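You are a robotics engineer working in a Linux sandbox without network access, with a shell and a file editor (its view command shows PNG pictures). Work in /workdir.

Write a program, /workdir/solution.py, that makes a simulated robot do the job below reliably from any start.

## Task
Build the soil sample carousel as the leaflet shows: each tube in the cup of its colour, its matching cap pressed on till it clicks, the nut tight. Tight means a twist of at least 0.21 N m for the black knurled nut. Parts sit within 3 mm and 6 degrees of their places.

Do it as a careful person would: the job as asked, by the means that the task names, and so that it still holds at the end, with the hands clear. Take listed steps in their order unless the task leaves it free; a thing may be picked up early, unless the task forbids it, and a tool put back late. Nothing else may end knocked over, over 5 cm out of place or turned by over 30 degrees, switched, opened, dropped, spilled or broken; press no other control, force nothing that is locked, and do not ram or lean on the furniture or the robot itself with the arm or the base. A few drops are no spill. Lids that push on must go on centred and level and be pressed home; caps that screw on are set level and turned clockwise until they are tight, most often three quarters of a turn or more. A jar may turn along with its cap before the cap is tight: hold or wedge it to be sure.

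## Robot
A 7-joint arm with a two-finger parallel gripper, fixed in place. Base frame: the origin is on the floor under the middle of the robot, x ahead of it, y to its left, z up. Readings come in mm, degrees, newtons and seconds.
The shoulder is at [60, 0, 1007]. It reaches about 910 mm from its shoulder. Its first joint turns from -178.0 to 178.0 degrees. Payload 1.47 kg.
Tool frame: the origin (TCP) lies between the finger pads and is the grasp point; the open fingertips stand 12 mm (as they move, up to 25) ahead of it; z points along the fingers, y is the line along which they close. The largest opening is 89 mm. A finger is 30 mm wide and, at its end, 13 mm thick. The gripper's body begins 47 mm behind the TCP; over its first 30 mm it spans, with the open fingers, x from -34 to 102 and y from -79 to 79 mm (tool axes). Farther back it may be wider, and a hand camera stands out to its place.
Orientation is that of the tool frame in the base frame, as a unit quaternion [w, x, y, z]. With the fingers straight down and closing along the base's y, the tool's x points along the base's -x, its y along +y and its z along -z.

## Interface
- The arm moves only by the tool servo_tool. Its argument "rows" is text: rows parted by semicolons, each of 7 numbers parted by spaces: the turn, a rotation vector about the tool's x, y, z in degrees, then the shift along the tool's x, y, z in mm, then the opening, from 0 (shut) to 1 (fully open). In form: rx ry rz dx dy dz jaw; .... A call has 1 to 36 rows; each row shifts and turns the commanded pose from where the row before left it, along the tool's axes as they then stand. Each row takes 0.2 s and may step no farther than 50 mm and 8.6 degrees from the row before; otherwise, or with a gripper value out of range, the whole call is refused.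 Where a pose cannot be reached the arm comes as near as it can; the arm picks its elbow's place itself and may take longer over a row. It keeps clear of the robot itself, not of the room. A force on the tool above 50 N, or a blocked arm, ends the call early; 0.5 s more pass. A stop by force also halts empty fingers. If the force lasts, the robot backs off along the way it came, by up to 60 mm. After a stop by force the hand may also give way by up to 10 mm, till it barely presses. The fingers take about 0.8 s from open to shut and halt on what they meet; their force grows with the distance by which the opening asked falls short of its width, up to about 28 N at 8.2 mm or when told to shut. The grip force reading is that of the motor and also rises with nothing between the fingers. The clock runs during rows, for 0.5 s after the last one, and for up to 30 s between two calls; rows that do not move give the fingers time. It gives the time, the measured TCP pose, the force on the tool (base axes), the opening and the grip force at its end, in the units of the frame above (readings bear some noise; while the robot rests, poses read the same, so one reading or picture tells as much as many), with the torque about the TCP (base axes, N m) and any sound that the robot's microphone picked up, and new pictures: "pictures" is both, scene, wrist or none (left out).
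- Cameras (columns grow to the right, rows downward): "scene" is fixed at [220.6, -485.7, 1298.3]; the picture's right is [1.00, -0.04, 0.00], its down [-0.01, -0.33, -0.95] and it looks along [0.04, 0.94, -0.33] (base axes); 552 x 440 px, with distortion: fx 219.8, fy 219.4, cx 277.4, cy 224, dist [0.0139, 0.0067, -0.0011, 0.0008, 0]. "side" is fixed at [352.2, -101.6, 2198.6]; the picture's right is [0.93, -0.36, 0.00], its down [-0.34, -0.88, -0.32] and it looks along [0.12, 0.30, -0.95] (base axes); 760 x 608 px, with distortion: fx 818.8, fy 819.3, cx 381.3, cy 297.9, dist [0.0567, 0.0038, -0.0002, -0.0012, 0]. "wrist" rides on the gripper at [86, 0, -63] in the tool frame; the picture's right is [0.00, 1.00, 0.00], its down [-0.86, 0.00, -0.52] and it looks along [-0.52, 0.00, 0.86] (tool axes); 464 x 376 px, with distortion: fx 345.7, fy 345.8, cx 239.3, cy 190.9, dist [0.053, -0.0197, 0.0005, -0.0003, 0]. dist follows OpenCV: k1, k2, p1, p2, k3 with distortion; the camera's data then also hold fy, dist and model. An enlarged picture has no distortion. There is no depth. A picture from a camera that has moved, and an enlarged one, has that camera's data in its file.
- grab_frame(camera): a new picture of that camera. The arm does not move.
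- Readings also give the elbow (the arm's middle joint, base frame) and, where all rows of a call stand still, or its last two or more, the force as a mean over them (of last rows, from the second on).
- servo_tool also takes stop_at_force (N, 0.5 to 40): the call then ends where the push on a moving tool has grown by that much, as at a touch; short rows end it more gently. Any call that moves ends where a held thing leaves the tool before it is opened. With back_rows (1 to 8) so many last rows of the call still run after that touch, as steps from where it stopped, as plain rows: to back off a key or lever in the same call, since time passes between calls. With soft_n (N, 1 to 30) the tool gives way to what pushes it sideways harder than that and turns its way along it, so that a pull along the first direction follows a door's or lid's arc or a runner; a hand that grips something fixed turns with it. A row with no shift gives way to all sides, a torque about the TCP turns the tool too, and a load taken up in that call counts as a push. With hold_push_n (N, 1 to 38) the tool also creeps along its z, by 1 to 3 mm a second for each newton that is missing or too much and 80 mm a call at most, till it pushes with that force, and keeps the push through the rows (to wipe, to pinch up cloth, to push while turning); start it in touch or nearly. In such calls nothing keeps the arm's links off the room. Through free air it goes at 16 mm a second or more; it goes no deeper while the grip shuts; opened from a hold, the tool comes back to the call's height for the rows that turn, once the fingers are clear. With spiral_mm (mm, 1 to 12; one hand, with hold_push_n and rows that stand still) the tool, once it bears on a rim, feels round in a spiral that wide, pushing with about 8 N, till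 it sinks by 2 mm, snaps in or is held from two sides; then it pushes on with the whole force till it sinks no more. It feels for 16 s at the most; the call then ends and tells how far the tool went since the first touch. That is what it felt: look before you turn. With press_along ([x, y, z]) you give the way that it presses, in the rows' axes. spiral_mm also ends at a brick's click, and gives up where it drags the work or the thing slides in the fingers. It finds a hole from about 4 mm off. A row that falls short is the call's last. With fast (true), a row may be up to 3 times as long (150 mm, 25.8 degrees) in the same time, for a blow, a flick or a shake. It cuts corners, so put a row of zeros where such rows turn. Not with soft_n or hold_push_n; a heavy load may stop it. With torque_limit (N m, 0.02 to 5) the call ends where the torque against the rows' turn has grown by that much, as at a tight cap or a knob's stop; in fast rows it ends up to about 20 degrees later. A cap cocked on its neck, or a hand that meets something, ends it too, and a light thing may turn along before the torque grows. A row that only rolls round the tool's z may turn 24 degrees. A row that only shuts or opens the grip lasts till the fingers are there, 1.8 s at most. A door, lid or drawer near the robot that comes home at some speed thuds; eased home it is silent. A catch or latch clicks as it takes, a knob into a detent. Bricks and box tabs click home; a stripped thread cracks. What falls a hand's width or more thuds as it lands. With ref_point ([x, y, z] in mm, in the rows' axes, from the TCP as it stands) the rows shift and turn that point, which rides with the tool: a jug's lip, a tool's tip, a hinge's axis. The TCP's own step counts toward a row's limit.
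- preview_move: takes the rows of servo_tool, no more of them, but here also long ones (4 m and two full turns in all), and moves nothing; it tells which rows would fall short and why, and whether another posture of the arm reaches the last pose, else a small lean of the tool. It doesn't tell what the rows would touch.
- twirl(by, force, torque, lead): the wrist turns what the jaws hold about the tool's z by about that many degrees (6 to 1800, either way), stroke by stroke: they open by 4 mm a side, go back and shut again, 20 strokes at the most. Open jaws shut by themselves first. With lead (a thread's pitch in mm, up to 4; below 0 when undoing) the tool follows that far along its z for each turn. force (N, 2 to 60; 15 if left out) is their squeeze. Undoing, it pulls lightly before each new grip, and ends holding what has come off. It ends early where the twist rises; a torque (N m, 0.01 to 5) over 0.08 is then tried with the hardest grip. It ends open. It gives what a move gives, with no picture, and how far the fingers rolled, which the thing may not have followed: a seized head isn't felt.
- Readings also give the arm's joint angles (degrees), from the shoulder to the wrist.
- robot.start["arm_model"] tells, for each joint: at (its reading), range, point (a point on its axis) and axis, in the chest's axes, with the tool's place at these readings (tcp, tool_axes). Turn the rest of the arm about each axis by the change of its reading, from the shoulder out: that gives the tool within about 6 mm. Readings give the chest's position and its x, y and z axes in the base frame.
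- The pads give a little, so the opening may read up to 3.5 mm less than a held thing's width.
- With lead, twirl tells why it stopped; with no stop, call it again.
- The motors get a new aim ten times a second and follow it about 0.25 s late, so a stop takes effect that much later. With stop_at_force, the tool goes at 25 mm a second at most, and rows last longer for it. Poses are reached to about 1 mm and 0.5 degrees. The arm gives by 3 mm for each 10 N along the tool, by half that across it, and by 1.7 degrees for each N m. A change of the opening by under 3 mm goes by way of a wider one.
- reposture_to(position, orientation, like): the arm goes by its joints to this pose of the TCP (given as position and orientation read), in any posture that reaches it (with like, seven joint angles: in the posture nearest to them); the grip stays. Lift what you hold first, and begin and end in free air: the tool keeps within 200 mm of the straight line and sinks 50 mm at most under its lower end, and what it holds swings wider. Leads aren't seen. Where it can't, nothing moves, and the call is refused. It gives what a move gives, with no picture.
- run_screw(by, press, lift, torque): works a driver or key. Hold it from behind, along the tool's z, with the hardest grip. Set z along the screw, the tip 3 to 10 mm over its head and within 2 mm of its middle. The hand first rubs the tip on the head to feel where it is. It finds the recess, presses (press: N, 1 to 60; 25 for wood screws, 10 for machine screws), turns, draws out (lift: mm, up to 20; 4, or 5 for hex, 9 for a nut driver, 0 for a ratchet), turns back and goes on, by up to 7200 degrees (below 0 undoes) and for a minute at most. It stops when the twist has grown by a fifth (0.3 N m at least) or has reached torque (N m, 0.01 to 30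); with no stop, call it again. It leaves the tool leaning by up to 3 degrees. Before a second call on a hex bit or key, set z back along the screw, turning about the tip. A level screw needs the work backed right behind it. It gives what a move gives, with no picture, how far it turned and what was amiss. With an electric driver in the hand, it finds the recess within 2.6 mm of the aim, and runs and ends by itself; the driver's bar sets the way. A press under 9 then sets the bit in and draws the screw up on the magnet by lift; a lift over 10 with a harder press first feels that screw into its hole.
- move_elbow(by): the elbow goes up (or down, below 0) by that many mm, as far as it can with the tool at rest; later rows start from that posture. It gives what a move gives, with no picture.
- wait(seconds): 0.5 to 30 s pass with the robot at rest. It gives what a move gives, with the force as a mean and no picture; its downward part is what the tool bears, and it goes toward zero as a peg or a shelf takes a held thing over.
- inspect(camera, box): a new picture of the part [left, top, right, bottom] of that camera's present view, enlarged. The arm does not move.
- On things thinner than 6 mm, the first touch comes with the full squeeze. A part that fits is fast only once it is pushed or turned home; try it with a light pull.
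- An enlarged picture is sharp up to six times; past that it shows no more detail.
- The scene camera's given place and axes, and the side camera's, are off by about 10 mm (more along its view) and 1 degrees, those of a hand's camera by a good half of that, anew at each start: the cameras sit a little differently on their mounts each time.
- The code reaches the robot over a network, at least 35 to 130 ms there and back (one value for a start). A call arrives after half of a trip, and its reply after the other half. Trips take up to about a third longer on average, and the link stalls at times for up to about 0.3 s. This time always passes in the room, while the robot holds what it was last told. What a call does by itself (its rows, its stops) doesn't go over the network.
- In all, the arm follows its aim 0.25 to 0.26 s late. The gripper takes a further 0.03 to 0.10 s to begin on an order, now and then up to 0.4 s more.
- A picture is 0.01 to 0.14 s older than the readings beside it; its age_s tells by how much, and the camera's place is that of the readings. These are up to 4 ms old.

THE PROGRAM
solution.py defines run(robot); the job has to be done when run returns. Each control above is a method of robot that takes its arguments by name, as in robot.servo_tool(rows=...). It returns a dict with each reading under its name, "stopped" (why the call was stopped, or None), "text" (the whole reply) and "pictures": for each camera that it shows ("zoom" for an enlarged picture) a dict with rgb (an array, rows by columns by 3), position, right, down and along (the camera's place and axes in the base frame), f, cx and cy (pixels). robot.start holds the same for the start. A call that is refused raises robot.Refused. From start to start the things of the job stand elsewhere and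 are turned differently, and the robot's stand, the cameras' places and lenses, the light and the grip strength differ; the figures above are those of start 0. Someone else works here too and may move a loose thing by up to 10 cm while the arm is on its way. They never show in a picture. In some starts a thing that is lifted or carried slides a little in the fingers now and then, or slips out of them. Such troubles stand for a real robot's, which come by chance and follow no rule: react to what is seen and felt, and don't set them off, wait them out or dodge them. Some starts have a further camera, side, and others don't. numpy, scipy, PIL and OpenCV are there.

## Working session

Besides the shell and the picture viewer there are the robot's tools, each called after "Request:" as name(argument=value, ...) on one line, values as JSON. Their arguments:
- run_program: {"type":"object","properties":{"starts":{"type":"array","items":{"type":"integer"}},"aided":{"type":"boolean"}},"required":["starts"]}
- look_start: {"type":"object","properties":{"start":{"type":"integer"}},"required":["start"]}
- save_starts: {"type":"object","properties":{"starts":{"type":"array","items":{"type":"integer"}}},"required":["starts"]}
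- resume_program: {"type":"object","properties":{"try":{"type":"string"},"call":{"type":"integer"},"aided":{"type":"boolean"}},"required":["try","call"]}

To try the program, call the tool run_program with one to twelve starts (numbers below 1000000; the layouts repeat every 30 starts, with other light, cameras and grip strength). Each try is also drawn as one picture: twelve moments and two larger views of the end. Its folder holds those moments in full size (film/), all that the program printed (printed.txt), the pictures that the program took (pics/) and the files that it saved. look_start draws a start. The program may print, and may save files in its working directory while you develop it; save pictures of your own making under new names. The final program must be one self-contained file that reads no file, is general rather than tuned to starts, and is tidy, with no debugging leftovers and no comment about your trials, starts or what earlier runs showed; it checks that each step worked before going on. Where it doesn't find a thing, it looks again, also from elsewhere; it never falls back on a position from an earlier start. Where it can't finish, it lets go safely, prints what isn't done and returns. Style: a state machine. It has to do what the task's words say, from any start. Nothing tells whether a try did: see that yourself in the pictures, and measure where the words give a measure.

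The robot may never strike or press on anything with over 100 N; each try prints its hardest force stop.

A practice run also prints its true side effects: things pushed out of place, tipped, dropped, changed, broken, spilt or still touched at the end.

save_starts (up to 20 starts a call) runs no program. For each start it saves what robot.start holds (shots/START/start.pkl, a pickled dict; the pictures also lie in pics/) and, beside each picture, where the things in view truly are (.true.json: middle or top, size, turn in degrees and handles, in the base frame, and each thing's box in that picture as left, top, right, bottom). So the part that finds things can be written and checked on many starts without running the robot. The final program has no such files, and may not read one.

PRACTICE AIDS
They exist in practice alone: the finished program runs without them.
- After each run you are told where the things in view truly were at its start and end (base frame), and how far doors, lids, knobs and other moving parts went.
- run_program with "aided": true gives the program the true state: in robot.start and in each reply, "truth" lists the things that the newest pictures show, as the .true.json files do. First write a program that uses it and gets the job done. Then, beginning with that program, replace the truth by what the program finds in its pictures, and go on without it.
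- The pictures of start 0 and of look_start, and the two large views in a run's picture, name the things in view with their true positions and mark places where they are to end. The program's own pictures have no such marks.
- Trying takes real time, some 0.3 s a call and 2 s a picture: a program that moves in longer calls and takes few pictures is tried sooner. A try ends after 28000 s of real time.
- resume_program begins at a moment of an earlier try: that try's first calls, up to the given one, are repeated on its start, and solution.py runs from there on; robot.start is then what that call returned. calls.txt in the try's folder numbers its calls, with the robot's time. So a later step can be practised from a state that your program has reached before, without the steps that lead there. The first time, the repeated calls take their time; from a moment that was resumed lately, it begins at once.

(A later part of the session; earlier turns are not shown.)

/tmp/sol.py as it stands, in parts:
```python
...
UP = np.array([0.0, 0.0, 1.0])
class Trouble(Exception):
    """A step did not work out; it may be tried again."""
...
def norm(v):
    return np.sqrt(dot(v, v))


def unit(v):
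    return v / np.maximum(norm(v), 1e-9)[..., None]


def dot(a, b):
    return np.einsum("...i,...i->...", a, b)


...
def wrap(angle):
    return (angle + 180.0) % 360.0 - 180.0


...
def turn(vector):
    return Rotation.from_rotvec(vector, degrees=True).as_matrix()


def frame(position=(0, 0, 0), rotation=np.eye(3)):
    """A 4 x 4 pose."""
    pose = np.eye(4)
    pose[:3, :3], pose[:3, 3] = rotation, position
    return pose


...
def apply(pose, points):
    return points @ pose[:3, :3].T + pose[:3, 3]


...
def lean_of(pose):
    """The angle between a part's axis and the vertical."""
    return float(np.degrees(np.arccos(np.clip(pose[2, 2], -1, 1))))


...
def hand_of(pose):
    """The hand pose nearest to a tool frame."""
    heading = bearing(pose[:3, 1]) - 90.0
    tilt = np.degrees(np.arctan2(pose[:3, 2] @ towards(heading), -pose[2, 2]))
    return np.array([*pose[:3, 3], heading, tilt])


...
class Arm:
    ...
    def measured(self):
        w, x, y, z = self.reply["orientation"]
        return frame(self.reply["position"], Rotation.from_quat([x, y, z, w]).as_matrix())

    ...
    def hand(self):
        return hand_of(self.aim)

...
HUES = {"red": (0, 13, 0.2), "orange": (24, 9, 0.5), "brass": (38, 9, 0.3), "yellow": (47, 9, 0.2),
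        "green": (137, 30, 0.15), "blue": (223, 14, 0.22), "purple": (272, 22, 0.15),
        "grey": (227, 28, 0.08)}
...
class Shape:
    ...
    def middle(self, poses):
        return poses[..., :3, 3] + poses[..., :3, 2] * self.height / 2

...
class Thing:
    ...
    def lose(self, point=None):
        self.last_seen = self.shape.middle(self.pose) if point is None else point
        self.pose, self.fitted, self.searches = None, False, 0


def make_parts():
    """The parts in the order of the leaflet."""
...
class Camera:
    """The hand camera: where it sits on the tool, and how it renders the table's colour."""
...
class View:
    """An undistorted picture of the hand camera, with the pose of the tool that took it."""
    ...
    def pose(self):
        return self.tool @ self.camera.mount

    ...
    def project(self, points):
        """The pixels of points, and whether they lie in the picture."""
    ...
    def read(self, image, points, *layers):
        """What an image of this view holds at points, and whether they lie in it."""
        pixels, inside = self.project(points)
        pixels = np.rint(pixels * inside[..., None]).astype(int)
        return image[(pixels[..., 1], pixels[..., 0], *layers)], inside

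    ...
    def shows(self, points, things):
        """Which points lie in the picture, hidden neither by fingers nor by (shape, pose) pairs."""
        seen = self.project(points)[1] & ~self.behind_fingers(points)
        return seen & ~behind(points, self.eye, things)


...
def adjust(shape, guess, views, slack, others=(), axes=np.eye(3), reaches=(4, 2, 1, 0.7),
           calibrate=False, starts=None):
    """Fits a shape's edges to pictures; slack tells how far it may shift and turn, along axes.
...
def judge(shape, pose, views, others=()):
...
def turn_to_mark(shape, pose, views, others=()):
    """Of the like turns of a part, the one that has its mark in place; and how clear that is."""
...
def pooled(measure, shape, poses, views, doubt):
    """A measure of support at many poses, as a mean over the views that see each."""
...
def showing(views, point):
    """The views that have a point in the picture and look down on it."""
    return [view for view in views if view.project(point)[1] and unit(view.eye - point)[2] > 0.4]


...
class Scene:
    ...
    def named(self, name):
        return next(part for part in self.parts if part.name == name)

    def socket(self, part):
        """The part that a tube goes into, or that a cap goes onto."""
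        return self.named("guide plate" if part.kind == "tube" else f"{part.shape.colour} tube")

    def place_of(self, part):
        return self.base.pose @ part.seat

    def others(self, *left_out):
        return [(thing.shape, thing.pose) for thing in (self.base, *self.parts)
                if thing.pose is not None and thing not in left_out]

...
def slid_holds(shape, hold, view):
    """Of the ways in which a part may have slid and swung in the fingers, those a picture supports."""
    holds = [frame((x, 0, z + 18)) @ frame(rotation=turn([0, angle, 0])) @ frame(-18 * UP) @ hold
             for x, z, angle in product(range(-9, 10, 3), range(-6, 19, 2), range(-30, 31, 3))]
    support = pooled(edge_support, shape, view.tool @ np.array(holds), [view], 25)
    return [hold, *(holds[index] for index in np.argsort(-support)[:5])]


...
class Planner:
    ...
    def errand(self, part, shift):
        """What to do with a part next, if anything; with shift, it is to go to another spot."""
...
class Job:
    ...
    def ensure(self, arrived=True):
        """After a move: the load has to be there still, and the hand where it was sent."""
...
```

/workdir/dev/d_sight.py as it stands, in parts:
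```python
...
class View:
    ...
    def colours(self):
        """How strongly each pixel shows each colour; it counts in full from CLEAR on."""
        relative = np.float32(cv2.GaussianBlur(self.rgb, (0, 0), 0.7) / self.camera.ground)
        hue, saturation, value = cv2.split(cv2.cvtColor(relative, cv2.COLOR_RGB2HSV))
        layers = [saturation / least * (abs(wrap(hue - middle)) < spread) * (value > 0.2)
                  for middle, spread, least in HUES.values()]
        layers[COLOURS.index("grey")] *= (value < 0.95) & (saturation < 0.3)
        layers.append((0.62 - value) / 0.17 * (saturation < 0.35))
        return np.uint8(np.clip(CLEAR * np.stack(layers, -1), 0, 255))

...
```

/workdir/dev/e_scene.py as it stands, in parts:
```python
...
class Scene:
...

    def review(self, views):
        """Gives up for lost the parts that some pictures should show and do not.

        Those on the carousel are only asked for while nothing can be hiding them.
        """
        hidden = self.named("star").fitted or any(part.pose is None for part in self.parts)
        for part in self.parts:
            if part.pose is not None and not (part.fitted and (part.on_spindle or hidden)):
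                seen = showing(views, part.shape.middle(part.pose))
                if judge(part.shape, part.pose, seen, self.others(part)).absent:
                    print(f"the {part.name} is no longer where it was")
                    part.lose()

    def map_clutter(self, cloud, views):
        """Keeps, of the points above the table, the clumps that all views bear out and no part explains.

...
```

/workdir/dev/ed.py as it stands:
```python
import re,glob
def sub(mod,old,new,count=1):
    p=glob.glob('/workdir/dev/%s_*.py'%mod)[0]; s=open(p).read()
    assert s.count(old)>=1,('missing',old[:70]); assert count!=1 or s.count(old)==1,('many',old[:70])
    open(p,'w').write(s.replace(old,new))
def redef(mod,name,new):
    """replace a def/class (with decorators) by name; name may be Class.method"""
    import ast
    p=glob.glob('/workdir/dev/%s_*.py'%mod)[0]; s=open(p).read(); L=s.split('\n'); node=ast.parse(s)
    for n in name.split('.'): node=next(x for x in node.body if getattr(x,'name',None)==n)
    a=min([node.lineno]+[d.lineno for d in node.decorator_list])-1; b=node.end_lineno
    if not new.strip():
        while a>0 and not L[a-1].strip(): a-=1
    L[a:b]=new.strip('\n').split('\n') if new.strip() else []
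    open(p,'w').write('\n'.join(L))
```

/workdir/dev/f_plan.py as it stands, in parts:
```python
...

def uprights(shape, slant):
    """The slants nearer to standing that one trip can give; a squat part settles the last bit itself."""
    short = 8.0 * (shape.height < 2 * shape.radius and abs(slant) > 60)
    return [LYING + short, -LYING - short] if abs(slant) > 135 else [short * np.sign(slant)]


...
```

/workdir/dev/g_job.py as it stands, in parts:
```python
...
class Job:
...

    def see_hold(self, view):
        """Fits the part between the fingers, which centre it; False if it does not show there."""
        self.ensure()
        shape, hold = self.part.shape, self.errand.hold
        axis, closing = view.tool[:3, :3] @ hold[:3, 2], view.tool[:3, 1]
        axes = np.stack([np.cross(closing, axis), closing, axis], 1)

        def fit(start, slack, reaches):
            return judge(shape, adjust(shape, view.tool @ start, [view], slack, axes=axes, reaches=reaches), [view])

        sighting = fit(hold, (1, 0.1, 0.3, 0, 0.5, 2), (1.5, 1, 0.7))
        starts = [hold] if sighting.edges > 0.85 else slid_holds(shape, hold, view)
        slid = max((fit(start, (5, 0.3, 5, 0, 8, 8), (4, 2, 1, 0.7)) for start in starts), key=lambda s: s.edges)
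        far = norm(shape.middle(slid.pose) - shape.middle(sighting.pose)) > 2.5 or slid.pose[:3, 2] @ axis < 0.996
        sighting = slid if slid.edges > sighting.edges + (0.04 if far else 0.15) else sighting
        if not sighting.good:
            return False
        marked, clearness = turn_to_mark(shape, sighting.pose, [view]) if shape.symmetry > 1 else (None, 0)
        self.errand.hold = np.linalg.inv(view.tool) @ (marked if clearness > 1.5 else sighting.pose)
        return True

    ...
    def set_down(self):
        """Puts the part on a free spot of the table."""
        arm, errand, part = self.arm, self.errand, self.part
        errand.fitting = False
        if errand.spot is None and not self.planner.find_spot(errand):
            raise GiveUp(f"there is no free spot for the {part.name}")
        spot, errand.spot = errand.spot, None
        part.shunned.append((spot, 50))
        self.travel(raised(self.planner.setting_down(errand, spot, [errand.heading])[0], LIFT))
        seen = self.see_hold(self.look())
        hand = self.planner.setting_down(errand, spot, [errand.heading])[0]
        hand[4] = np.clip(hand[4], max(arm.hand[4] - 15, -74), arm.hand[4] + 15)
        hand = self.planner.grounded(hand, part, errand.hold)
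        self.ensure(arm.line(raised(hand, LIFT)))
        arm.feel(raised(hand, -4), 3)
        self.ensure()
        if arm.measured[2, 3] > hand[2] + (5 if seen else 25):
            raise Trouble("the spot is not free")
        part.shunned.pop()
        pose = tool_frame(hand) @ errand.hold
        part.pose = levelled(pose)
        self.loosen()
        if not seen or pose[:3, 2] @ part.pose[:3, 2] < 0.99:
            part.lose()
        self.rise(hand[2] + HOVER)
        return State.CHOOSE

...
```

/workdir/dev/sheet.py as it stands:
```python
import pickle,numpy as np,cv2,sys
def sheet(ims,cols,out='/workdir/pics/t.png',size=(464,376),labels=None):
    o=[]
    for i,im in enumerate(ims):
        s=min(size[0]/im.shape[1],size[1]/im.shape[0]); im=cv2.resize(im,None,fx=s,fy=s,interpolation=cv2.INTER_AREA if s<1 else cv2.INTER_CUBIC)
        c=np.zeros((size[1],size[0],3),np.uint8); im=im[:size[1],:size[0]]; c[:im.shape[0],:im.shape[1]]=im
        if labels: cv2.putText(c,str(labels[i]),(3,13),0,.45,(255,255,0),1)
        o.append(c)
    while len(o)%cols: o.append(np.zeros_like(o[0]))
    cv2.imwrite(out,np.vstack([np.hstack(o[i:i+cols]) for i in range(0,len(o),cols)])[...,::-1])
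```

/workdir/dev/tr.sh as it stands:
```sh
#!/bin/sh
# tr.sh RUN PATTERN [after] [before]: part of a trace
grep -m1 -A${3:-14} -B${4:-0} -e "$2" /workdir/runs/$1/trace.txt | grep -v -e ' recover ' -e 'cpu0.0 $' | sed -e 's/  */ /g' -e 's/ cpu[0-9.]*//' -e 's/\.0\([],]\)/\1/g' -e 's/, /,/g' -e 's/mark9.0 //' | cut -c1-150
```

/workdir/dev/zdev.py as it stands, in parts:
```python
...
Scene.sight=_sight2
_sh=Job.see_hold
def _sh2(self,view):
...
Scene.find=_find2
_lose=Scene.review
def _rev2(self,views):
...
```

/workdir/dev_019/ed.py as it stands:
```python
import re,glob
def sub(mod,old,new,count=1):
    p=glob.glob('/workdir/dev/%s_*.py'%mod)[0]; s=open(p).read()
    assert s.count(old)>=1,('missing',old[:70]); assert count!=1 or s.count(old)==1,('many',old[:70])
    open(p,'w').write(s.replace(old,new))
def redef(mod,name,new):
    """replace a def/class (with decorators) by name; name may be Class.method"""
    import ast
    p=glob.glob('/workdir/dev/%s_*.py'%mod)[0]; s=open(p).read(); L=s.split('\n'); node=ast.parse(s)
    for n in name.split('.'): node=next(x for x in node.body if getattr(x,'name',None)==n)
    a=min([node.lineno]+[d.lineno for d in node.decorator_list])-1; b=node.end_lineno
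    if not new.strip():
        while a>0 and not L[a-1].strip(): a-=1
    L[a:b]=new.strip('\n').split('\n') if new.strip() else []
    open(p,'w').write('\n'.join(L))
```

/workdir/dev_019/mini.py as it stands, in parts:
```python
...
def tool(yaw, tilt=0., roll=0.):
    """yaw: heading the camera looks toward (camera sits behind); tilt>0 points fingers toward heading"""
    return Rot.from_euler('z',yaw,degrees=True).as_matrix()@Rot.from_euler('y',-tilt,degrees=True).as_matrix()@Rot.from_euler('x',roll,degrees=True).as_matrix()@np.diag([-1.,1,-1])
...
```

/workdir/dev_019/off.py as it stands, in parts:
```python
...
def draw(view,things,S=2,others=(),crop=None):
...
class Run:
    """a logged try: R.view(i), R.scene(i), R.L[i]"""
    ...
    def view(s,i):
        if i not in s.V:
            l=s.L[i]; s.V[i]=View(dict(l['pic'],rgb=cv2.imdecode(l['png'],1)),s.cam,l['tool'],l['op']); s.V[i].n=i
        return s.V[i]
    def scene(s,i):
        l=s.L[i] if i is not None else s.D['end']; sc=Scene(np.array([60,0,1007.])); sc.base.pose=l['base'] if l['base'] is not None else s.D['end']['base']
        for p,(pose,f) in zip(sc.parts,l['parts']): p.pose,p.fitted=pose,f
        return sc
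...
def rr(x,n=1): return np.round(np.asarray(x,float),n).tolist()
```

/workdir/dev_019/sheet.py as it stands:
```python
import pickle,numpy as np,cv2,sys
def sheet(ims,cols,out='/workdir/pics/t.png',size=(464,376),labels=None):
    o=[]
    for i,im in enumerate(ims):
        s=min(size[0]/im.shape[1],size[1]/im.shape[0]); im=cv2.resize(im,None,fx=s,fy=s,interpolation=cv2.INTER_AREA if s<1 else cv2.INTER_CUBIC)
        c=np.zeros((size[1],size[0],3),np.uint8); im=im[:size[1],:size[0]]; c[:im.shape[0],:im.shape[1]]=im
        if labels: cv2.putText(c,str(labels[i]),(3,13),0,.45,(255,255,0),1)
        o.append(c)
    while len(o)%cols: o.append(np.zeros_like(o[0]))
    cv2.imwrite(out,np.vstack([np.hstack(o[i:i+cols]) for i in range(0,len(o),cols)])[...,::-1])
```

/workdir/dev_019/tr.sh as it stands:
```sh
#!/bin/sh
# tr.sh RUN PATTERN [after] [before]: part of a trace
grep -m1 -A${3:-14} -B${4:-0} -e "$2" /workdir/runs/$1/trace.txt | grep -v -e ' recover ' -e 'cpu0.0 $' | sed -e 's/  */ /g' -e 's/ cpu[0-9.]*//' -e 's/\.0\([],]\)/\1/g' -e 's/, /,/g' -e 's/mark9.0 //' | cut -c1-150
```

```bash
cd /workdir && sh dev/tr.sh 021_start122 'choose .*yellow cap' 62 0
```

```text
 658 c445 v72 choose yellow cap pick [541,156,767,60,0] m12.0 
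 sight e0.91 c0.98 n67 moved [0.3,0,0] lean 0 err [0.3,0.3,-0.3] 0
 668 c452 v72 approach yellow cap 
 676 c456 v73 grasp yellow cap op 31.0 f26
 684 c460 v73 carry yellow cap 
 hold ok=True e0.85 c0.98 d[4,0.05,3.26] rot[-0,-34.8,-0.1] err [1.5,-3.8,0.7] tilt 0
 fitted yellow tube e0.94 c0.80 n139 off [-2.2,0.2,-0]
 687 c463 v73 align yellow cap 
 hold ok=True e0.71 c0.98 d[-0.46,0.02,-0.33] rot[0,-0,-0.1] err [-0.3,2.4,4] tilt 34
 708 c475 v74 set_down yellow cap !! Trouble('the spot is not free')
 hold ok=True e0.75 c0.98 d[-0.05,0.02,-0.05] rot[0,-0,-0] err [-1.1,2.9,3.8] tilt 34
 719 c482 v75 set_down yellow cap !! Trouble('the spot is not free')
 hold ok=True e0.74 c0.98 d[0,0.01,-0.01] rot[0,-0,-0] err [-0.6,3,4] tilt 34
 729 c489 v76 set_down yellow cap !! Trouble('the spot is not free')
 hold ok=True e0.87 c0.98 d[1.24,0.04,-2.05] rot[0.7,-6,-1.1] err [-0.1,2.1,10.9] tilt 33
 742 c498 v77 set_down yellow cap !! Trouble('the spot is not free')
 hold ok=True e0.89 c0.98 d[-0.03,0.01,-0.04] rot[0,-0,-0] err [-0.1,1.6,10.7] tilt 38
 754 c507 v78 set_down yellow cap !! Trouble('the spot is not free')
 760 c510 v79 set_down yellow cap !! Trouble('the yellow cap slipped out of the fingers')
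 FIND yellow cap ([580,130,747],0) truth ([580,129,747],0)
 777 c527 v79 search yellow cap 
 777 c527 v82 choose yellow cap pick [580,130,767,50,0] m12.2 
 sight e0.94 c0.98 n66 moved [0.1,-0.2,0] lean 0 err [-0.3,0.4,-0.3] 0
 791 c536 v82 approach yellow cap 
 800 c540 v83 grasp yellow cap op 31.4 f26
 STOP servo_tool stopped in row 13: the held thing left the tool; the commanded pose is now the measured one [566.9,249.2,846] [20,25,8,104,-4,50,122]
 804 c541 v83 carry yellow cap !! Trouble('the yellow cap slipped out of the fingers')
 FIND yellow cap ([576,233,755],41) truth ([576,232,756],41)
 823 c560 v83 search yellow cap 
 823 c560 v86 choose yellow cap pick [587,230,776,166,0] m6.3 spot [672,300] slant 0 h280
 sight e0.92 c0.98 n64 moved [0.1,-0.4,0.3] lean 42 err [-0.2,0.2,-1] 0
 846 c565 v86 approach yellow cap 
 854 c569 v87 grasp yellow cap op 31.3 f26
 STOP reposture_to the held thing left the tool; the commanded pose is now the measured one [680.4,262.7,790.3] [-2,49,22,86,30,41,-98]
 SWING False [675,276,796,270,-39] by [-18,2,23,3,-22,-10,12] left [-17,2,22,3,-20,-10,12]
 867 c576 v87 set_down yellow cap !! Trouble('the yellow cap slipped out of the fingers')
 FIND yellow cap ([676,262,747],0) truth ([676,262,747],0)
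 886 c594 v87 search yellow cap 
 886 c594 v90 choose yellow cap pick [676,262,767,80,0] m13.5 
 sight e0.97 c0.98 n66 moved [-0,0.2,0] lean 0 err [-0.2,-0.3,-0.3] 0
 900 c603 v90 approach yellow cap 
 909 c607 v91 grasp yellow cap op 31.2 f26
 917 c611 v91 carry yellow cap 
 hold ok=True e0.98 c0.98 d[0.33,0.01,0.04] rot[0,-0.1,0] err [-0,-0.5,-0.3] tilt 0
 fitted yellow tube e0.96 c0.77 n139 off [-2.2,-0,-0]
 920 c614 v91 align yellow cap 
 924 c617 v92 insert yellow cap left -0.4 heard snap
 fitted yellow cap e0.91 c0.89 n67 off [-0.5,-0.2,1]
 928 c622 v92 check yellow cap off [-0.5,-0.2,1] yaw -0.0 lean 0.1
 928 c622 v93 choose green cap pick [557,236,767,100,0] m7.4 
 sight e0.98 c0.98 n66 moved [-1,0.6,0] lean 0 err [0.3,-0.2,-0.3] 0
```

```bash
cd /workdir/dev && export OMP_NUM_THREADS=1 OPENBLAS_NUM_THREADS=1 && cat > t.py <<'E'
from off import *
ims=[]; lab=[]
R=Run('021_start122')
for i in (72,73,74,77):
    l=R.L[i]; v=R.view(i); sc=R.scene(i); p=sc.named('yellow cap'); t=l['truth'].get('yellow cap'); print(i,l['state'],t and (t['centre'],t['tilt']),rr(hand_of(l['tool']),0),l['op'])
    h=R.L[i+1]['hold'] if i>72 else None
    im=draw(v,[(p.shape,v.tool@h if h is not None else p.pose)],3); uv=v.project(apply(v.tool,15*UP))[0]*3 if i>72 else v.project(p.pose[:3,3])[0]*3
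    ims.append(im[max(int(uv[1])-240,0):int(uv[1])+240,int(uv[0])-300:int(uv[0])+300]); lab.append(i)
R=Run('021_start125'); i=98; v=R.view(i); sc=R.scene(i); p=sc.named('green tube'); q=sc.named('purple cap'); q.pose=sc.place_of(q)
s=judge(p.shape,p.pose,[v],sc.others(p)); print(s.edges,s.colour,s.count,s.dabs, rr(p.pose[:3,3]-sc.place_of(p)[:3,3]),lean_of(p.pose))
ims.append(draw(v,[(p.shape,p.pose)],3,sc.others(p),crop=3)); lab.append('125 v98'); ims.append(v.rgb); lab.append('')
sheet(ims,3,labels=lab)
E
python3 t.py
```

```text
72 approach ([541.0, 156.0, 747.0], 0) [540.0, 156.0, 858.0, 60.0, 0.0] 41.9
73 align ([558.0, 327.0, 925.0], 0) [558.0, 327.0, 950.0, -250.0, 0.0] 30.9
74 set_down ([633.0, 201.0, 773.0], 34) [638.0, 188.0, 794.0, -70.0, -35.0] 30.9
77 set_down ([536.0, 154.0, 768.0], 33) [539.0, 140.0, 794.0, -80.0, -35.0] 30.9
0.4 0.0 40 10 [-0.0, 0.2, -0.0] 1.2434351708052593
```

View /workdir/pics/t.png

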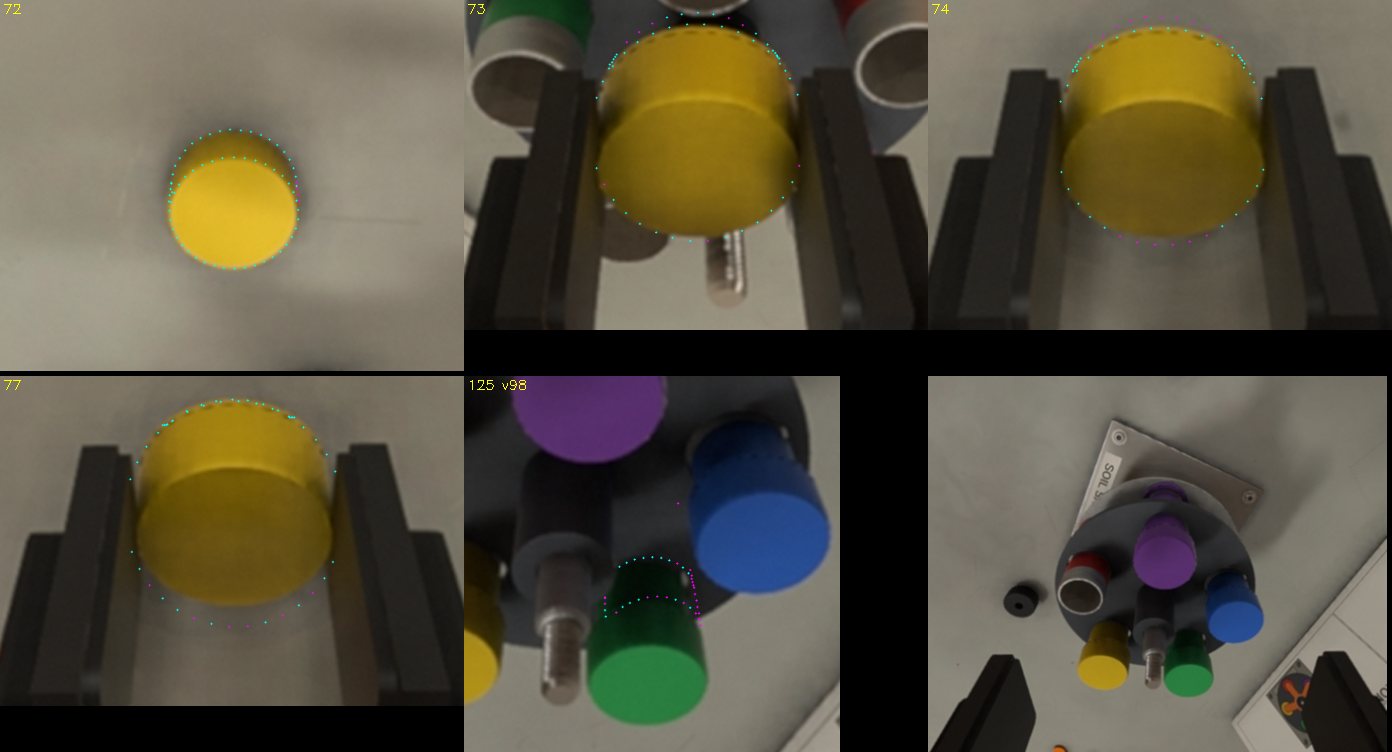

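```bash
cd /workdir/dev && export OMP_NUM_THREADS=1 OPENBLAS_NUM_THREADS=1 && cat > mkholds.py <<'E'
from off import *
import os
H=[]
for d in sorted(glob.glob('/workdir/runs/0[0-9][0-9]_*')):
    n=os.path.basename(d)
    if n<'016' or not os.path.exists(d+'/log.pkl'): continue
    R=Run(n); last=None
    for i,l in enumerate(R.L):
        if l['state'] in('align','set_down') and l['holding'] and l['png'] is not None and l['truth'].get(l['part']):
            first=R.L[i-1]['state']=='approach'
            if first: H.append(dict(run=n,i=i,part=l['part'],t=l['truth'][l['part']],pic=l['pic'],png=l['png'],tool=l['tool'],op=l['op'],hold=l['hold'],cam=(R.cam.mount,R.cam.ground,R.cam.box)))
pickle.dump(H,open('/tmp/holds.pkl','wb')); print(len(H))
E
python3 mkholds.py; cat > holds.py <<'E'
from off import *
import multiprocessing as mp
H=pickle.load(open('/tmp/holds.pkl','rb')); SH={p.name:p.shape for p in make_parts()}
def load(k):
    c=H[k]; cam=Camera.__new__(Camera); cam.mount,cam.ground,cam.box=c['cam']
    return View(dict(c['pic'],rgb=cv2.imdecode(c['png'],1)),cam,c['tool'],c['op']),SH[c['part']],c['hold'],c['t']
def err(k,pose):
    c=H[k]; sh=SH[c['part']]; t=c['t']; lean=lean_of(pose); tilt=t['tilt']
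    if c['part']=='collar': lean,tilt=min(lean,180-lean),min(tilt,180-tilt)
    d=sh.middle(pose)-t['centre']
    return (abs(d[2]) if c['part']=='star' else norm(d)),abs(lean-tilt)
def par(f,ks):
    with mp.Pool(2) as P: return P.map(f,ks,8)
E
cat > t1.py <<'E'
from holds import *
def one(k):
    view,shape,hold,t=load(k)
    axis, closing = view.tool[:3, :3] @ hold[:3, 2], view.tool[:3, 1]
    axes = np.stack([np.cross(closing, axis), closing, axis], 1)
    def fit(start, slack, reaches):
        s=judge(shape, adjust(shape, view.tool @ start, [view], slack, axes=axes, reaches=reaches), [view]); return (s.edges,s.count,s.colour,*err(k,s.pose),s.pose)
    a=fit(hold, (1, 0.1, 0.3, 0, 0.5, 2), (1.5, 1, 0.7))
    starts=[hold] if a[0]>0.85 else slid_holds(shape,hold,view)
    return a,[fit(s,(5, 0.3, 5, 0, 8, 8), (4, 2, 1, 0.7)) for s in starts]
pickle.dump(par(one,range(len(H))),open('/tmp/fits.pkl','wb'))
E
time python3 t1.py
```

```text
1037
real	1m49.160s
user	3m16.425s
sys	0m16.129s
```

```bash
cd /workdir/dev && export OMP_NUM_THREADS=1 OPENBLAS_NUM_THREADS=1 && cat > t2.py <<'E'
from holds import *
F=pickle.load(open('/tmp/fits.pkl','rb'))
def fmt(s): return 'e%.2f n%d c%.2f d%.1f a%.0f'%s[:5]
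def decide(k,key,rule):
    a,S=F[k]; sh=SH[H[k]['part']]; s=max(S,key=key)
    far=norm(sh.middle(s[5])-sh.middle(a[5]))>2.5 or s[5][:3,2]@a[5][:3,2]<0.996
    return s if rule(a,s,far) else a
def bad(s): return s[3]>2.3 or s[4]>4
def run(name,key,rule,show=False):
    n=0; ng=0
    for k in range(len(H)):
        s=decide(k,key,rule); good=s[1]>=20 and s[0]>.5 and s[2]>(.2 if s[0]>.85 else .5); ng+=not good
        if bad(s) or not good:
            n+=1
            if show: a,S=F[k]; b=min(S,key=lambda s:s[3]+.3*s[4]); print(k,H[k]['run'],H[k]['i'],H[k]['part'],'| tight',fmt(a),'| chosen',fmt(s) if s is not a else '=','| best',fmt(b))
    print(name,'bad',n,'notgood',ng)
run('now',lambda s:s[0],lambda a,s,far:s[0]>a[0]+(.04 if far else .15),True)
E
python3 t2.py
```

```text
22 016_start13 47 yellow tube | tight e0.66 n41 c0.97 d2.0 a1 | chosen e1.00 n21 c1.00 d5.2 a30 | best e0.98 n47 c0.97 d0.4 a1
28 016_start13 102 green tube | tight e0.52 n139 c0.52 d7.0 a169 | chosen e0.85 n130 c0.17 d1.3 a162 | best e0.80 n129 c0.24 d0.6 a160
279 017_start34 128 nut | tight e0.84 n88 c0.62 d0.2 a0 | chosen e0.92 n87 c0.63 d0.3 a8 | best e0.90 n87 c0.65 d0.4 a1
281 017_start34 132 nut | tight e0.83 n83 c0.41 d0.9 a0 | chosen = | best e0.84 n81 c0.41 d0.3 a0
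284 017_start34 138 nut | tight e0.82 n84 c0.65 d0.3 a0 | chosen e0.95 n83 c0.67 d0.3 a7 | best e0.83 n83 c0.62 d0.2 a2
333 018_start31 59 green tube | tight e0.99 n122 c0.19 d0.4 a0 | chosen = | best e1.00 n123 c0.19 d0.7 a1
337 018_start34 45 yellow cap | tight e0.91 n99 c0.96 d0.4 a1 | chosen e1.00 n96 c0.96 d2.6 a1 | best e1.00 n96 c0.96 d2.6 a1
346 018_start34 64 nut | tight e0.76 n84 c0.44 d0.7 a0 | chosen = | best e0.86 n84 c0.35 d0.3 a3
370 018_start43 56 nut | tight e0.77 n102 c0.97 d2.6 a0 | chosen = | best e0.77 n101 c0.97 d1.5 a1
381 018_start45 88 nut | tight e0.71 n97 c0.88 d0.9 a5 | chosen = | best e0.72 n98 c0.88 d1.3 a4
387 018_start45 101 green tube | tight e0.19 n21 c1.00 d120.6 a86 | chosen e0.40 n30 c1.00 d126.4 a61 | best e0.00 n0 c1.00 d116.8 a56
404 019_start60 54 cup plate | tight e0.58 n385 c0.79 d1.2 a0 | chosen e0.65 n388 c0.55 d6.3 a2 | best e0.61 n389 c0.80 d1.3 a0
711 020_start74 47 green cap | tight e0.78 n102 c0.11 d1.1 a2 | chosen e0.93 n107 c0.12 d4.3 a32 | best e0.82 n107 c0.00 d2.2 a12
761 020_start77 79 yellow cap | tight e0.61 n46 c0.98 d3.0 a0 | chosen e0.88 n50 c0.98 d6.6 a28 | best e0.87 n45 c0.92 d4.7 a1
861 021_start122 73 yellow cap | tight e0.28 n47 c0.85 d4.0 a0 | chosen e0.85 n55 c0.98 d4.2 a35 | best e0.80 n44 c0.92 d7.6 a2
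now bad 15 notgood 6
```

```bash
cd /workdir/dev && export OMP_NUM_THREADS=1 OPENBLAS_NUM_THREADS=1 && cat > t.py <<'E'
from holds import *
F=pickle.load(open('/tmp/fits.pkl','rb'))
for k,c in enumerate(H):
    sh=SH[c['part']]; pose=c['tool']@c['hold']; d,a=err(k,pose)
    if (d>2.2 or a>4) and d<50:
        v=c['tool'][:3,:3].T@(c['t']['centre']-sh.middle(pose)); print(k,c['part'],'tool tilt %.0f'%hand_of(c['tool'])[4],'lean %.0f->%d'%(lean_of(pose),c['t']['tilt']),'shift(tool)',rr(v,0),'world dz %.0f'%(c['t']['centre']-sh.middle(pose))[2])
ims=[]
for k in (861,761,22,404):
    v,sh,h,t=load(k); p=v.tool@h; p[:3,3]+=t['centre']-sh.middle(p); s=judge(sh,p,[v]); q=adjust(sh,p,[v],(1,.1,1,0,.5,2),reaches=(1.5,1,.7)); s2=judge(sh,q,[v]); print(k,'at truth e%.2f n%d; refit e%.2f n%d'%(s.edges,s.count,s2.edges,s2.count),rr(err(k,q))); ims.append(draw(v,[(sh,q)],3,crop=1.5))
sheet(ims,4,size=(360,360))
E
python3 t.py | sed 's/\.0\([],]\)/\1/g'
```

```text
22 yellow tube tool tilt 2 lean 90->89 shift(tool) [-1, -0, 2] world dz -2
28 green tube tool tilt -69 lean 0->169 shift(tool) [6, -0, -4] world dz 7
30 green tube tool tilt -70 lean 0->0 shift(tool) [1, -0, -3] world dz 2
117 yellow tube tool tilt -0 lean 0->0 shift(tool) [-0, -0, 16] world dz -16
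203 star tool tilt 0 lean 0->0 shift(tool) [-5, 1, 5] world dz -5
370 nut tool tilt -55 lean 172->172 shift(tool) [-2, -0, 2] world dz -3
381 nut tool tilt -64 lean 172->177 shift(tool) [0, -0, -0] world dz 0
515 yellow tube tool tilt 0 lean 0->0 shift(tool) [0, -0, 12] world dz -12
565 blue tube tool tilt -41 lean 90->89 shift(tool) [6, -0, 5] world dz 0
623 purple cap tool tilt -0 lean 0->0 shift(tool) [-1, -0, -2] world dz 2
650 guide plate tool tilt 0 lean 0->0 shift(tool) [-0, 1, 3] world dz -3
719 blue tube tool tilt 0 lean 0->1 shift(tool) [0, -0, 14] world dz -13
761 yellow cap tool tilt 0 lean 0->0 shift(tool) [-0, 0, 3] world dz -3
810 yellow tube tool tilt 20 lean 0->1 shift(tool) [7, 0, 16] world dz -17
828 purple cap tool tilt -0 lean 0->0 shift(tool) [0, 0, -5] world dz 5
836 yellow tube tool tilt 0 lean 0->1 shift(tool) [-0, -0, 11] world dz -11
856 green tube tool tilt 0 lean 0->0 shift(tool) [0, -0, 3] world dz -3
860 red tube tool tilt -0 lean 0->0 shift(tool) [1, 0, 3] world dz -3
861 yellow cap tool tilt 0 lean 0->0 shift(tool) [-0, 0, 4] world dz -4
915 green tube tool tilt 0 lean 0->0 shift(tool) [0, 0, 3] world dz -3
1011 blue tube tool tilt 0 lean 0->0 shift(tool) [0, -0, 2] world dz -2
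861 at truth e0.98 n49; refit e1.00 n50 [0.7, 0.2]
761 at truth e0.96 n46; refit e1.00 n47 [0.3, 0.2]
22 at truth e0.98 n45; refit e0.96 n47 [0.4, 1.1]
404 at truth e0.45 n381; refit e0.54 n383 [0.8, 0.5]
```

View /workdir/pics/t.png

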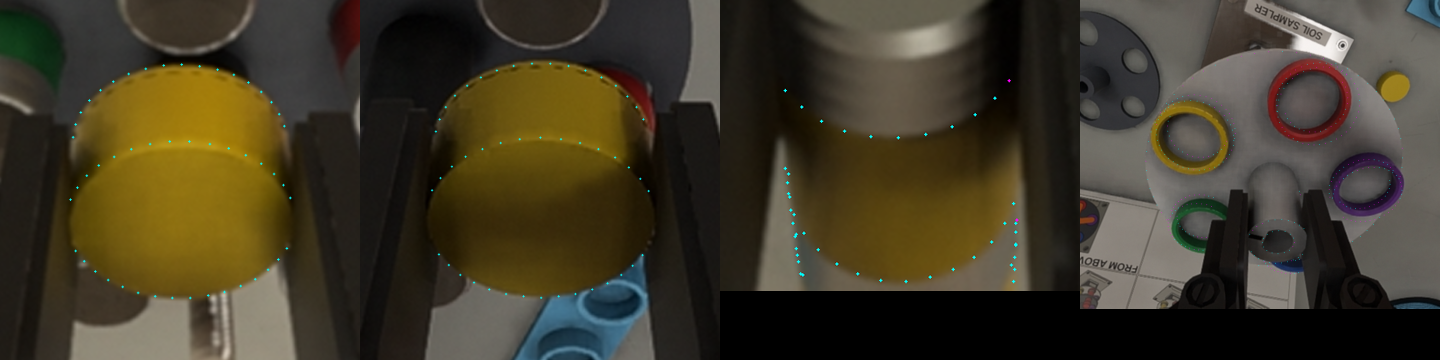

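```bash
cd /workdir/dev && export OMP_NUM_THREADS=1 OPENBLAS_NUM_THREADS=1 && python3 - <<'E'
from ed import *
redef('f','slid_holds','''
def slid_holds(shape, hold, view):
    """The holds of a part that has slid up or down in the fingers, and the swung ones that a picture supports."""
    swung = [frame((x, 0, z + 18)) @ frame(rotation=turn([0, angle, 0])) @ frame(-18 * UP) @ hold
             for x, z, angle in product(range(-9, 10, 3), range(-6, 19, 2), range(-30, 31, 3))]
    support = pooled(edge_support, shape, view.tool @ np.array(swung), [view], 25)
    return [*(frame(-way * view.tool[2, :3]) @ hold for way in range(-6, 21, 2)),
            *(swung[index] for index in np.argsort(-support)[:5])]
''')
E
time python3 t1.py; cat >> t2.py <<'E'
for w in (0.002,0.004):
  for m in (0,6):
    def sc(s,k): 
        return s[0]*s[1]/(s[1]+m+1e-9)-w*np.degrees(np.arccos(min(1,s[5][:3,2]@F[k][0][5][:3,2])))
    def decide(k,key,rule):
        a,S=F[k]; sh=SH[H[k]['part']]; s=max(S,key=lambda s:sc(s,k))
        far=norm(sh.middle(s[5])-sh.middle(a[5]))>2.5
        return s if sc(s,k)>sc(a,k)+(.04 if far else .15) else a
    run((w,m),None,None,w==.004 and m==6)
E
python3 t2.py
```

```text
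22 016_start13 47 yellow tube | tight e0.66 n41 c0.97 d2.0 a1 | chosen e1.00 n21 c1.00 d5.2 a30 | best e0.98 n47 c0.97 d0.4 a1
28 016_start13 102 green tube | tight e0.52 n139 c0.52 d7.0 a169 | chosen e0.85 n130 c0.17 d1.3 a162 | best e0.80 n129 c0.24 d0.6 a160
279 017_start34 128 nut | tight e0.84 n88 c0.62 d0.2 a0 | chosen e0.92 n87 c0.63 d0.3 a8 | best e0.90 n87 c0.65 d0.4 a1
281 017_start34 132 nut | tight e0.83 n83 c0.41 d0.9 a0 | chosen = | best e0.84 n81 c0.41 d0.3 a0
284 017_start34 138 nut | tight e0.82 n84 c0.65 d0.3 a0 | chosen e0.95 n83 c0.67 d0.3 a7 | best e0.83 n83 c0.62 d0.2 a2
333 018_start31 59 green tube | tight e0.99 n122 c0.19 d0.4 a0 | chosen = | best e1.00 n123 c0.19 d0.7 a1
337 018_start34 45 yellow cap | tight e0.91 n99 c0.96 d0.4 a1 | chosen e1.00 n96 c0.96 d2.6 a1 | best e1.00 n96 c0.96 d2.6 a1
338 018_start34 47 nut | tight e0.77 n75 c0.91 d0.1 a0 | chosen e0.87 n76 c0.94 d2.5 a1 | best e0.83 n76 c0.92 d1.2 a1
346 018_start34 64 nut | tight e0.76 n84 c0.44 d0.7 a0 | chosen = | best e0.86 n83 c0.35 d0.1 a4
370 018_start43 56 nut | tight e0.77 n102 c0.97 d2.6 a0 | chosen e0.82 n102 c0.97 d2.9 a2 | best e0.75 n101 c0.97 d0.4 a1
387 018_start45 101 green tube | tight e0.19 n21 c1.00 d120.6 a86 | chosen e0.40 n30 c1.00 d126.4 a61 | best e0.00 n0 c1.00 d102.4 a86
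404 019_start60 54 cup plate | tight e0.58 n385 c0.79 d1.2 a0 | chosen e0.65 n388 c0.55 d6.3 a2 | best e0.60 n387 c0.78 d1.2 a1
711 020_start74 47 green cap | tight e0.78 n102 c0.11 d1.1 a2 | chosen e0.93 n107 c0.12 d4.3 a32 | best e0.89 n102 c0.10 d1.8 a0
864 021_start122 97 blue cap | tight e0.70 n47 c0.98 d2.1 a0 | chosen e1.00 n47 c0.98 d2.8 a1 | best e0.98 n48 c0.98 d0.8 a2
now bad 14 notgood 6
(0.002, 0) bad 12 notgood 6
(0.002, 6) bad 12 notgood 6
(0.004, 0) bad 12 notgood 6
28 016_start13 102 green tube | tight e0.52 n139 c0.52 d7.0 a169 | chosen e0.85 n130 c0.17 d1.3 a162 | best e0.80 n129 c0.24 d0.6 a160
281 017_start34 132 nut | tight e0.83 n83 c0.41 d0.9 a0 | chosen = | best e0.84 n81 c0.41 d0.3 a0
333 018_start31 59 green tube | tight e0.99 n122 c0.19 d0.4 a0 | chosen = | best e1.00 n123 c0.19 d0.7 a1
337 018_start34 45 yellow cap | tight e0.91 n99 c0.96 d0.4 a1 | chosen e1.00 n96 c0.96 d2.6 a1 | best e1.00 n96 c0.96 d2.6 a1
338 018_start34 47 nut | tight e0.77 n75 c0.91 d0.1 a0 | chosen e0.87 n76 c0.94 d2.5 a1 | best e0.83 n76 c0.92 d1.2 a1
346 018_start34 64 nut | tight e0.76 n84 c0.44 d0.7 a0 | chosen = | best e0.86 n83 c0.35 d0.1 a4
370 018_start43 56 nut | tight e0.77 n102 c0.97 d2.6 a0 | chosen = | best e0.75 n101 c0.97 d0.4 a1
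381 018_start45 88 nut | tight e0.71 n97 c0.88 d0.9 a5 | chosen = | best e0.80 n103 c0.87 d0.8 a1
387 018_start45 101 green tube | tight e0.19 n21 c1.00 d120.6 a86 | chosen e0.30 n44 c1.00 d123.6 a84 | best e0.00 n0 c1.00 d102.4 a86
390 018_start45 110 nut | tight e0.74 n87 c0.44 d0.6 a0 | chosen = | best e0.60 n86 c0.62 d0.8 a3
404 019_start60 54 cup plate | tight e0.58 n385 c0.79 d1.2 a0 | chosen e0.65 n388 c0.55 d6.3 a2 | best e0.60 n387 c0.78 d1.2 a1
711 020_start74 47 green cap | tight e0.78 n102 c0.11 d1.1 a2 | chosen = | best e0.89 n102 c0.10 d1.8 a0
864 021_start122 97 blue cap | tight e0.70 n47 c0.98 d2.1 a0 | chosen e1.00 n47 c0.98 d2.8 a1 | best e0.98 n48 c0.98 d0.8 a2
(0.004, 6) bad 13 notgood 7
real	1m39.870s
user	3m3.654s
sys	0m12.319s
```

```bash
cd /workdir/dev && export OMP_NUM_THREADS=1 OPENBLAS_NUM_THREADS=1 && cat > t.py <<'E'
from holds import *
ims=[]
def show(v,sh,p,others=()):
    d=sh.dabs; pts=apply(p,d[:,:3]); nr=d[:,3:6]@p[:3,:3].T; vis=v.shows(pts,[(sh,p),*others])&(dot(nr,unit(v.eye-pts))>.15)&(d[:,7]==1)
    rel=np.float32(cv2.GaussianBlur(v.rgb,(0,0),.7)/v.camera.ground); hsv=cv2.cvtColor(rel,cv2.COLOR_RGB2HSV); x=v.read(hsv,pts[vis])[0]
    print(vis.sum(),'ground',rr(v.camera.ground,0),'H',rr(np.percentile(x[:,0],[10,50,90]),0),'S',rr(np.percentile(x[:,1],[10,50,90]),2),'V',rr(np.percentile(x[:,2],[10,50,90]),2)); ims.append(draw(v,[(sh,p)],3,others,crop=1.5))
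for k in (711,333,281,346,390):
    v,sh,h,t=load(k); print(k,H[k]['part'],end=' '); show(v,sh,v.tool@h)
R=Run('021_start125'); sc=R.scene(99); p=sc.named('green tube'); show(R.view(98),p.shape,R.scene(98).named('green tube').pose,sc.others(p))
sheet(ims,6,size=(240,240))
E
python3 t.py | sed 's/\.0\([],]\)/\1/g'
```

```text
711 green cap 9 ground [115, 112, 97] H [120, 125, 129] S [0.53, 0.78, 0.88] V [0.1, 0.14, 0.26]
333 green tube 10 ground [119, 113, 96] H [59, 92, 111] S [0.22, 0.3, 0.34] V [0.47, 0.64, 0.73]
281 nut 12 ground [108, 102, 87] H [1, 25, 42] S [0.18, 0.34, 0.51] V [0.04, 0.05, 0.13]
346 nut 11 ground [108, 102, 87] H [20, 21, 236] S [0.11, 0.57, 0.75] V [0.03, 0.15, 0.19]
390 nut 11 ground [151, 159, 149] H [14, 28, 283] S [0.06, 0.42, 0.63] V [0.09, 0.13, 0.25]
10 ground [134, 130, 118] H [135, 145, 225] S [0.14, 0.39, 0.79] V [0.11, 0.19, 0.39]
```

View /workdir/pics/t.png

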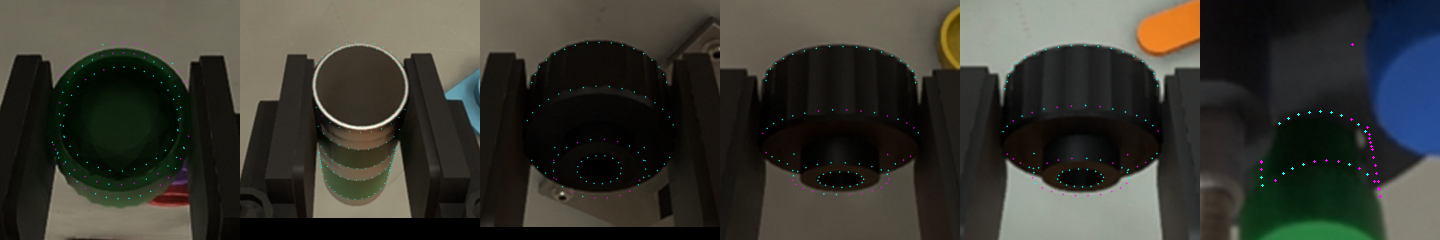

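```bash
cd /workdir/dev && export OMP_NUM_THREADS=1 OPENBLAS_NUM_THREADS=1 && python3 - <<'E'
from ed import *
sub('d','''        layers = [saturation / least * (abs(wrap(hue - middle)) < spread) * (value > 0.2)
                  for middle, spread, least in HUES.values()]
''','''        lit = (value > 0.2) | (saturation * value > 0.07)
        layers = [saturation / least * (abs(wrap(hue - middle)) < spread) * lit
                  for middle, spread, least in HUES.values()]
''')
redef('f','slid_holds','')
sub('f','''def uprights(shape, slant):''','''def seen_hold(shape, hold, view):
    """Fits a part between the fingers. It may have slid or swung, but the more so, the better it must fit."""
    pose = view.tool @ hold
    axis, closing = pose[:3, 2], view.tool[:3, 1]
    axes = np.stack([np.cross(closing, axis), closing, axis], 1)

    def fit(start, doubt, slack=(1, 0.1, 1, 0, 0.5, 2), reaches=(1.5, 1, 0.7)):
        sighting = judge(shape, adjust(shape, start, [view], slack, axes=axes, reaches=reaches), [view])
        return sighting.merit - doubt - 0.25 * norm(sighting.pose[:3, 2] - axis), sighting

    def best(fits):
        return max(fits, key=lambda pair: pair[0])[1]

    fits, swung = [fit(pose, 0, (1, 0.1, 0.3, 0, 0.5, 2))], []
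    if fits[0][1].edges < 0.85:
        fits += [fit(frame(-way * UP) @ pose, 0.04) for way in range(-6, 21, 2)]
        swung = np.array([view.tool @ frame((x, 0, z + 18), turn([0, angle, 0])) @ frame(-18 * UP) @ hold
                          for x, z, angle in product(range(-9, 10, 3), range(-6, 19, 2), range(-30, 31, 3))])
        swung = swung[np.argsort(-pooled(edge_support, shape, swung, [view], 25))[:5]]
    return best(fits + [fit(start, 0.12, (5, 0.3, 5, 0, 8, 8), (4, 2, 1, 0.7))
                        for start in (best(fits).pose, *swung)])


def uprights(shape, slant):''')
redef('g','Job.see_hold','''
    def see_hold(self, view):
        """Learns how the part sits between the fingers; False if it does not show there."""
        self.ensure()
        shape = self.part.shape
        sighting = seen_hold(shape, self.errand.hold, view)
        if sighting.good:
            marked, clearness = turn_to_mark(shape, sighting.pose, [view]) if shape.symmetry > 1 else (None, 0)
            self.errand.hold = np.linalg.inv(view.tool) @ (marked if clearness > 1.5 else sighting.pose)
        return sighting.good
''')
E
cat > thold.py <<'E'
from holds import *
def one(k):
    view,shape,hold,t=load(k); s=seen_hold(shape,hold,view); return (s.good,s.edges,s.count,s.colour,*err(k,s.pose),*err(k,view.tool@hold))
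r=par(one,range(len(H)))
for k,x in enumerate(r):
    if not x[0] or x[4]>1.9 or x[5]>3: print(k,H[k]['run'],H[k]['i'],H[k]['part'],'good%d e%.2f n%d c%.2f d%.1f a%.0f (prior d%.1f a%.0f)'%x)
print(np.percentile([x[4] for x in r],[50,90,99]))
E
time python3 thold.py
```

```text
28 016_start13 102 green tube good1 e0.64 n122 c0.96 d6.0 a158 (prior d7.0 a169)
30 016_start13 109 green tube good1 e0.96 n134 c0.76 d2.2 a0 (prior d2.8 a0)
186 016_start6 97 nut good1 e0.98 n61 c0.88 d2.1 a1 (prior d0.3 a0)
271 017_start34 112 nut good1 e0.85 n89 c0.89 d1.0 a6 (prior d0.9 a0)
279 017_start34 128 nut good1 e0.83 n86 c0.81 d2.2 a0 (prior d0.3 a0)
284 017_start34 138 nut good1 e0.72 n83 c0.89 d4.2 a0 (prior d0.4 a0)
318 017_start6 69 nut good1 e0.70 n82 c0.98 d0.3 a5 (prior d0.8 a0)
326 018_start31 45 nut good1 e0.88 n77 c0.98 d2.9 a0 (prior d0.8 a0)
333 018_start31 59 green tube good0 e0.99 n122 c0.19 d0.4 a0 (prior d0.5 a0)
338 018_start34 47 nut good1 e0.90 n77 c0.98 d2.4 a0 (prior d0.4 a0)
346 018_start34 64 nut good0 e0.76 n84 c0.44 d0.7 a0 (prior d0.9 a0)
363 018_start40 64 nut good1 e0.89 n83 c0.44 d1.2 a4 (prior d1.0 a0)
370 018_start43 56 nut good1 e0.77 n102 c0.97 d2.6 a0 (prior d2.8 a0)
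381 018_start45 88 nut good1 e0.71 n97 c0.88 d0.9 a5 (prior d0.6 a5)
387 018_start45 101 green tube good0 e0.19 n21 c1.00 d120.6 a86 (prior d120.6 a86)
390 018_start45 110 nut good1 e0.58 n86 c0.71 d6.1 a0 (prior d0.6 a0)
413 019_start60 81 blue cap good1 e0.96 n49 c0.98 d2.1 a0 (prior d1.9 a0)
646 020_start63 47 nut good1 e0.86 n80 c0.68 d2.7 a0 (prior d1.2 a0)
711 020_start74 47 green cap good1 e0.74 n102 c0.95 d3.0 a2 (prior d1.5 a2)
728 020_start74 116 nut good1 e0.85 n89 c0.97 d5.1 a0 (prior d1.6 a0)
1011 021_start131 75 blue tube good1 e0.94 n129 c0.91 d2.2 a0 (prior d2.2 a0)
1021 021_start133 41 yellow tube good1 e0.97 n120 c0.96 d1.9 a1 (prior d2.2 a1)
[0.65263229 1.12771132 2.23275695]
real	1m45.993s
user	3m6.057s
sys	0m14.787s
```

```bash
cd /workdir/dev && export OMP_NUM_THREADS=1 OPENBLAS_NUM_THREADS=1 && python3 - <<'E'
from ed import *
sub('f','''        return sighting.merit - doubt - 0.25 * norm(sighting.pose[:3, 2] - axis), sighting
''','''        return sighting.edges + 0.2 * sighting.colour - doubt - 0.4 * norm(sighting.pose[:3, 2] - axis), sighting
''')
sub('f','fit(frame(-way * UP) @ pose, 0.04)','fit(frame(-way * UP) @ pose, 0.06)')
E
time python3 thold.py
```

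```text
28 016_start13 102 green tube good0 e0.85 n130 c0.20 d1.3 a162 (prior d7.0 a169)
30 016_start13 109 green tube good1 e0.96 n134 c0.76 d2.2 a0 (prior d2.8 a0)
281 017_start34 132 nut good0 e0.83 n83 c0.41 d0.9 a0 (prior d1.1 a0)
333 018_start31 59 green tube good0 e0.99 n122 c0.19 d0.4 a0 (prior d0.5 a0)
338 018_start34 47 nut good1 e0.90 n77 c0.98 d2.4 a0 (prior d0.4 a0)
346 018_start34 64 nut good0 e0.76 n84 c0.44 d0.7 a0 (prior d0.9 a0)
363 018_start40 64 nut good1 e0.89 n83 c0.44 d1.0 a4 (prior d1.0 a0)
370 018_start43 56 nut good1 e0.77 n102 c0.97 d2.6 a0 (prior d2.8 a0)
380 018_start45 85 nut good1 e0.88 n75 c0.77 d2.8 a0 (prior d0.7 a0)
381 018_start45 88 nut good1 e0.71 n97 c0.88 d0.9 a5 (prior d0.6 a5)
387 018_start45 101 green tube good0 e0.19 n21 c1.00 d120.6 a86 (prior d120.6 a86)
390 018_start45 110 nut good1 e0.91 n86 c0.44 d0.9 a3 (prior d0.6 a0)
413 019_start60 81 blue cap good1 e0.96 n49 c0.98 d2.1 a0 (prior d1.9 a0)
646 020_start63 47 nut good1 e0.86 n80 c0.68 d2.7 a0 (prior d1.2 a0)
728 020_start74 116 nut good1 e0.85 n89 c0.97 d5.1 a0 (prior d1.6 a0)
1011 021_start131 75 blue tube good1 e0.94 n129 c0.91 d2.2 a0 (prior d2.2 a0)
1021 021_start133 41 yellow tube good1 e0.97 n120 c0.96 d1.9 a1 (prior d2.2 a1)
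[0.64972576 1.10978796 1.88186824]
real	2m2.612s
user	3m39.526s
sys	0m13.879s
```

```bash
cd /workdir/dev && export OMP_NUM_THREADS=1 OPENBLAS_NUM_THREADS=1 && python3 - <<'E'
from ed import *
sub('g','''        if arm.measured[2, 3] > hand[2] + (5 if seen else 25):
            raise Trouble("the spot is not free")
''','''        early = arm.measured[2, 3] - hand[2]
        if early > (25 if part.failures % 2 or not seen else 5):
            raise Trouble("the spot is not free")
''')
sub('g','if not seen or pose[:3, 2] @ part.pose[:3, 2] < 0.99:','if not seen or early > 5 or pose[:3, 2] @ part.pose[:3, 2] < 0.99:')
redef('e','Scene.review','''
    def review(self, views):
        """Gives up for lost the parts that some pictures should show and do not.

        Those on the carousel are only asked for in several pictures, and while nothing can be hiding them.
        """
        hidden = len(views) < 3 or self.named("star").fitted or any(part.pose is None for part in self.parts)
        covered = [self.socket(part) for part in self.parts if part.kind == "cap" and part.fitted]
        for part in self.parts:
            if part.pose is not None and not (part.fitted and (part.on_spindle or hidden or part in covered)):
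                seen = showing(views, part.shape.middle(part.pose))
                if judge(part.shape, part.pose, seen, self.others(part)).absent:
                    print(f"the {part.name} is no longer where it was")
                    part.lose()
''')
E
grep -n "review" g_job.py
```

```text
200:        scene.review(self.views)
243:        scene.review(views)
265:        self.scene.review([view])
427:                scene.review(views)
```

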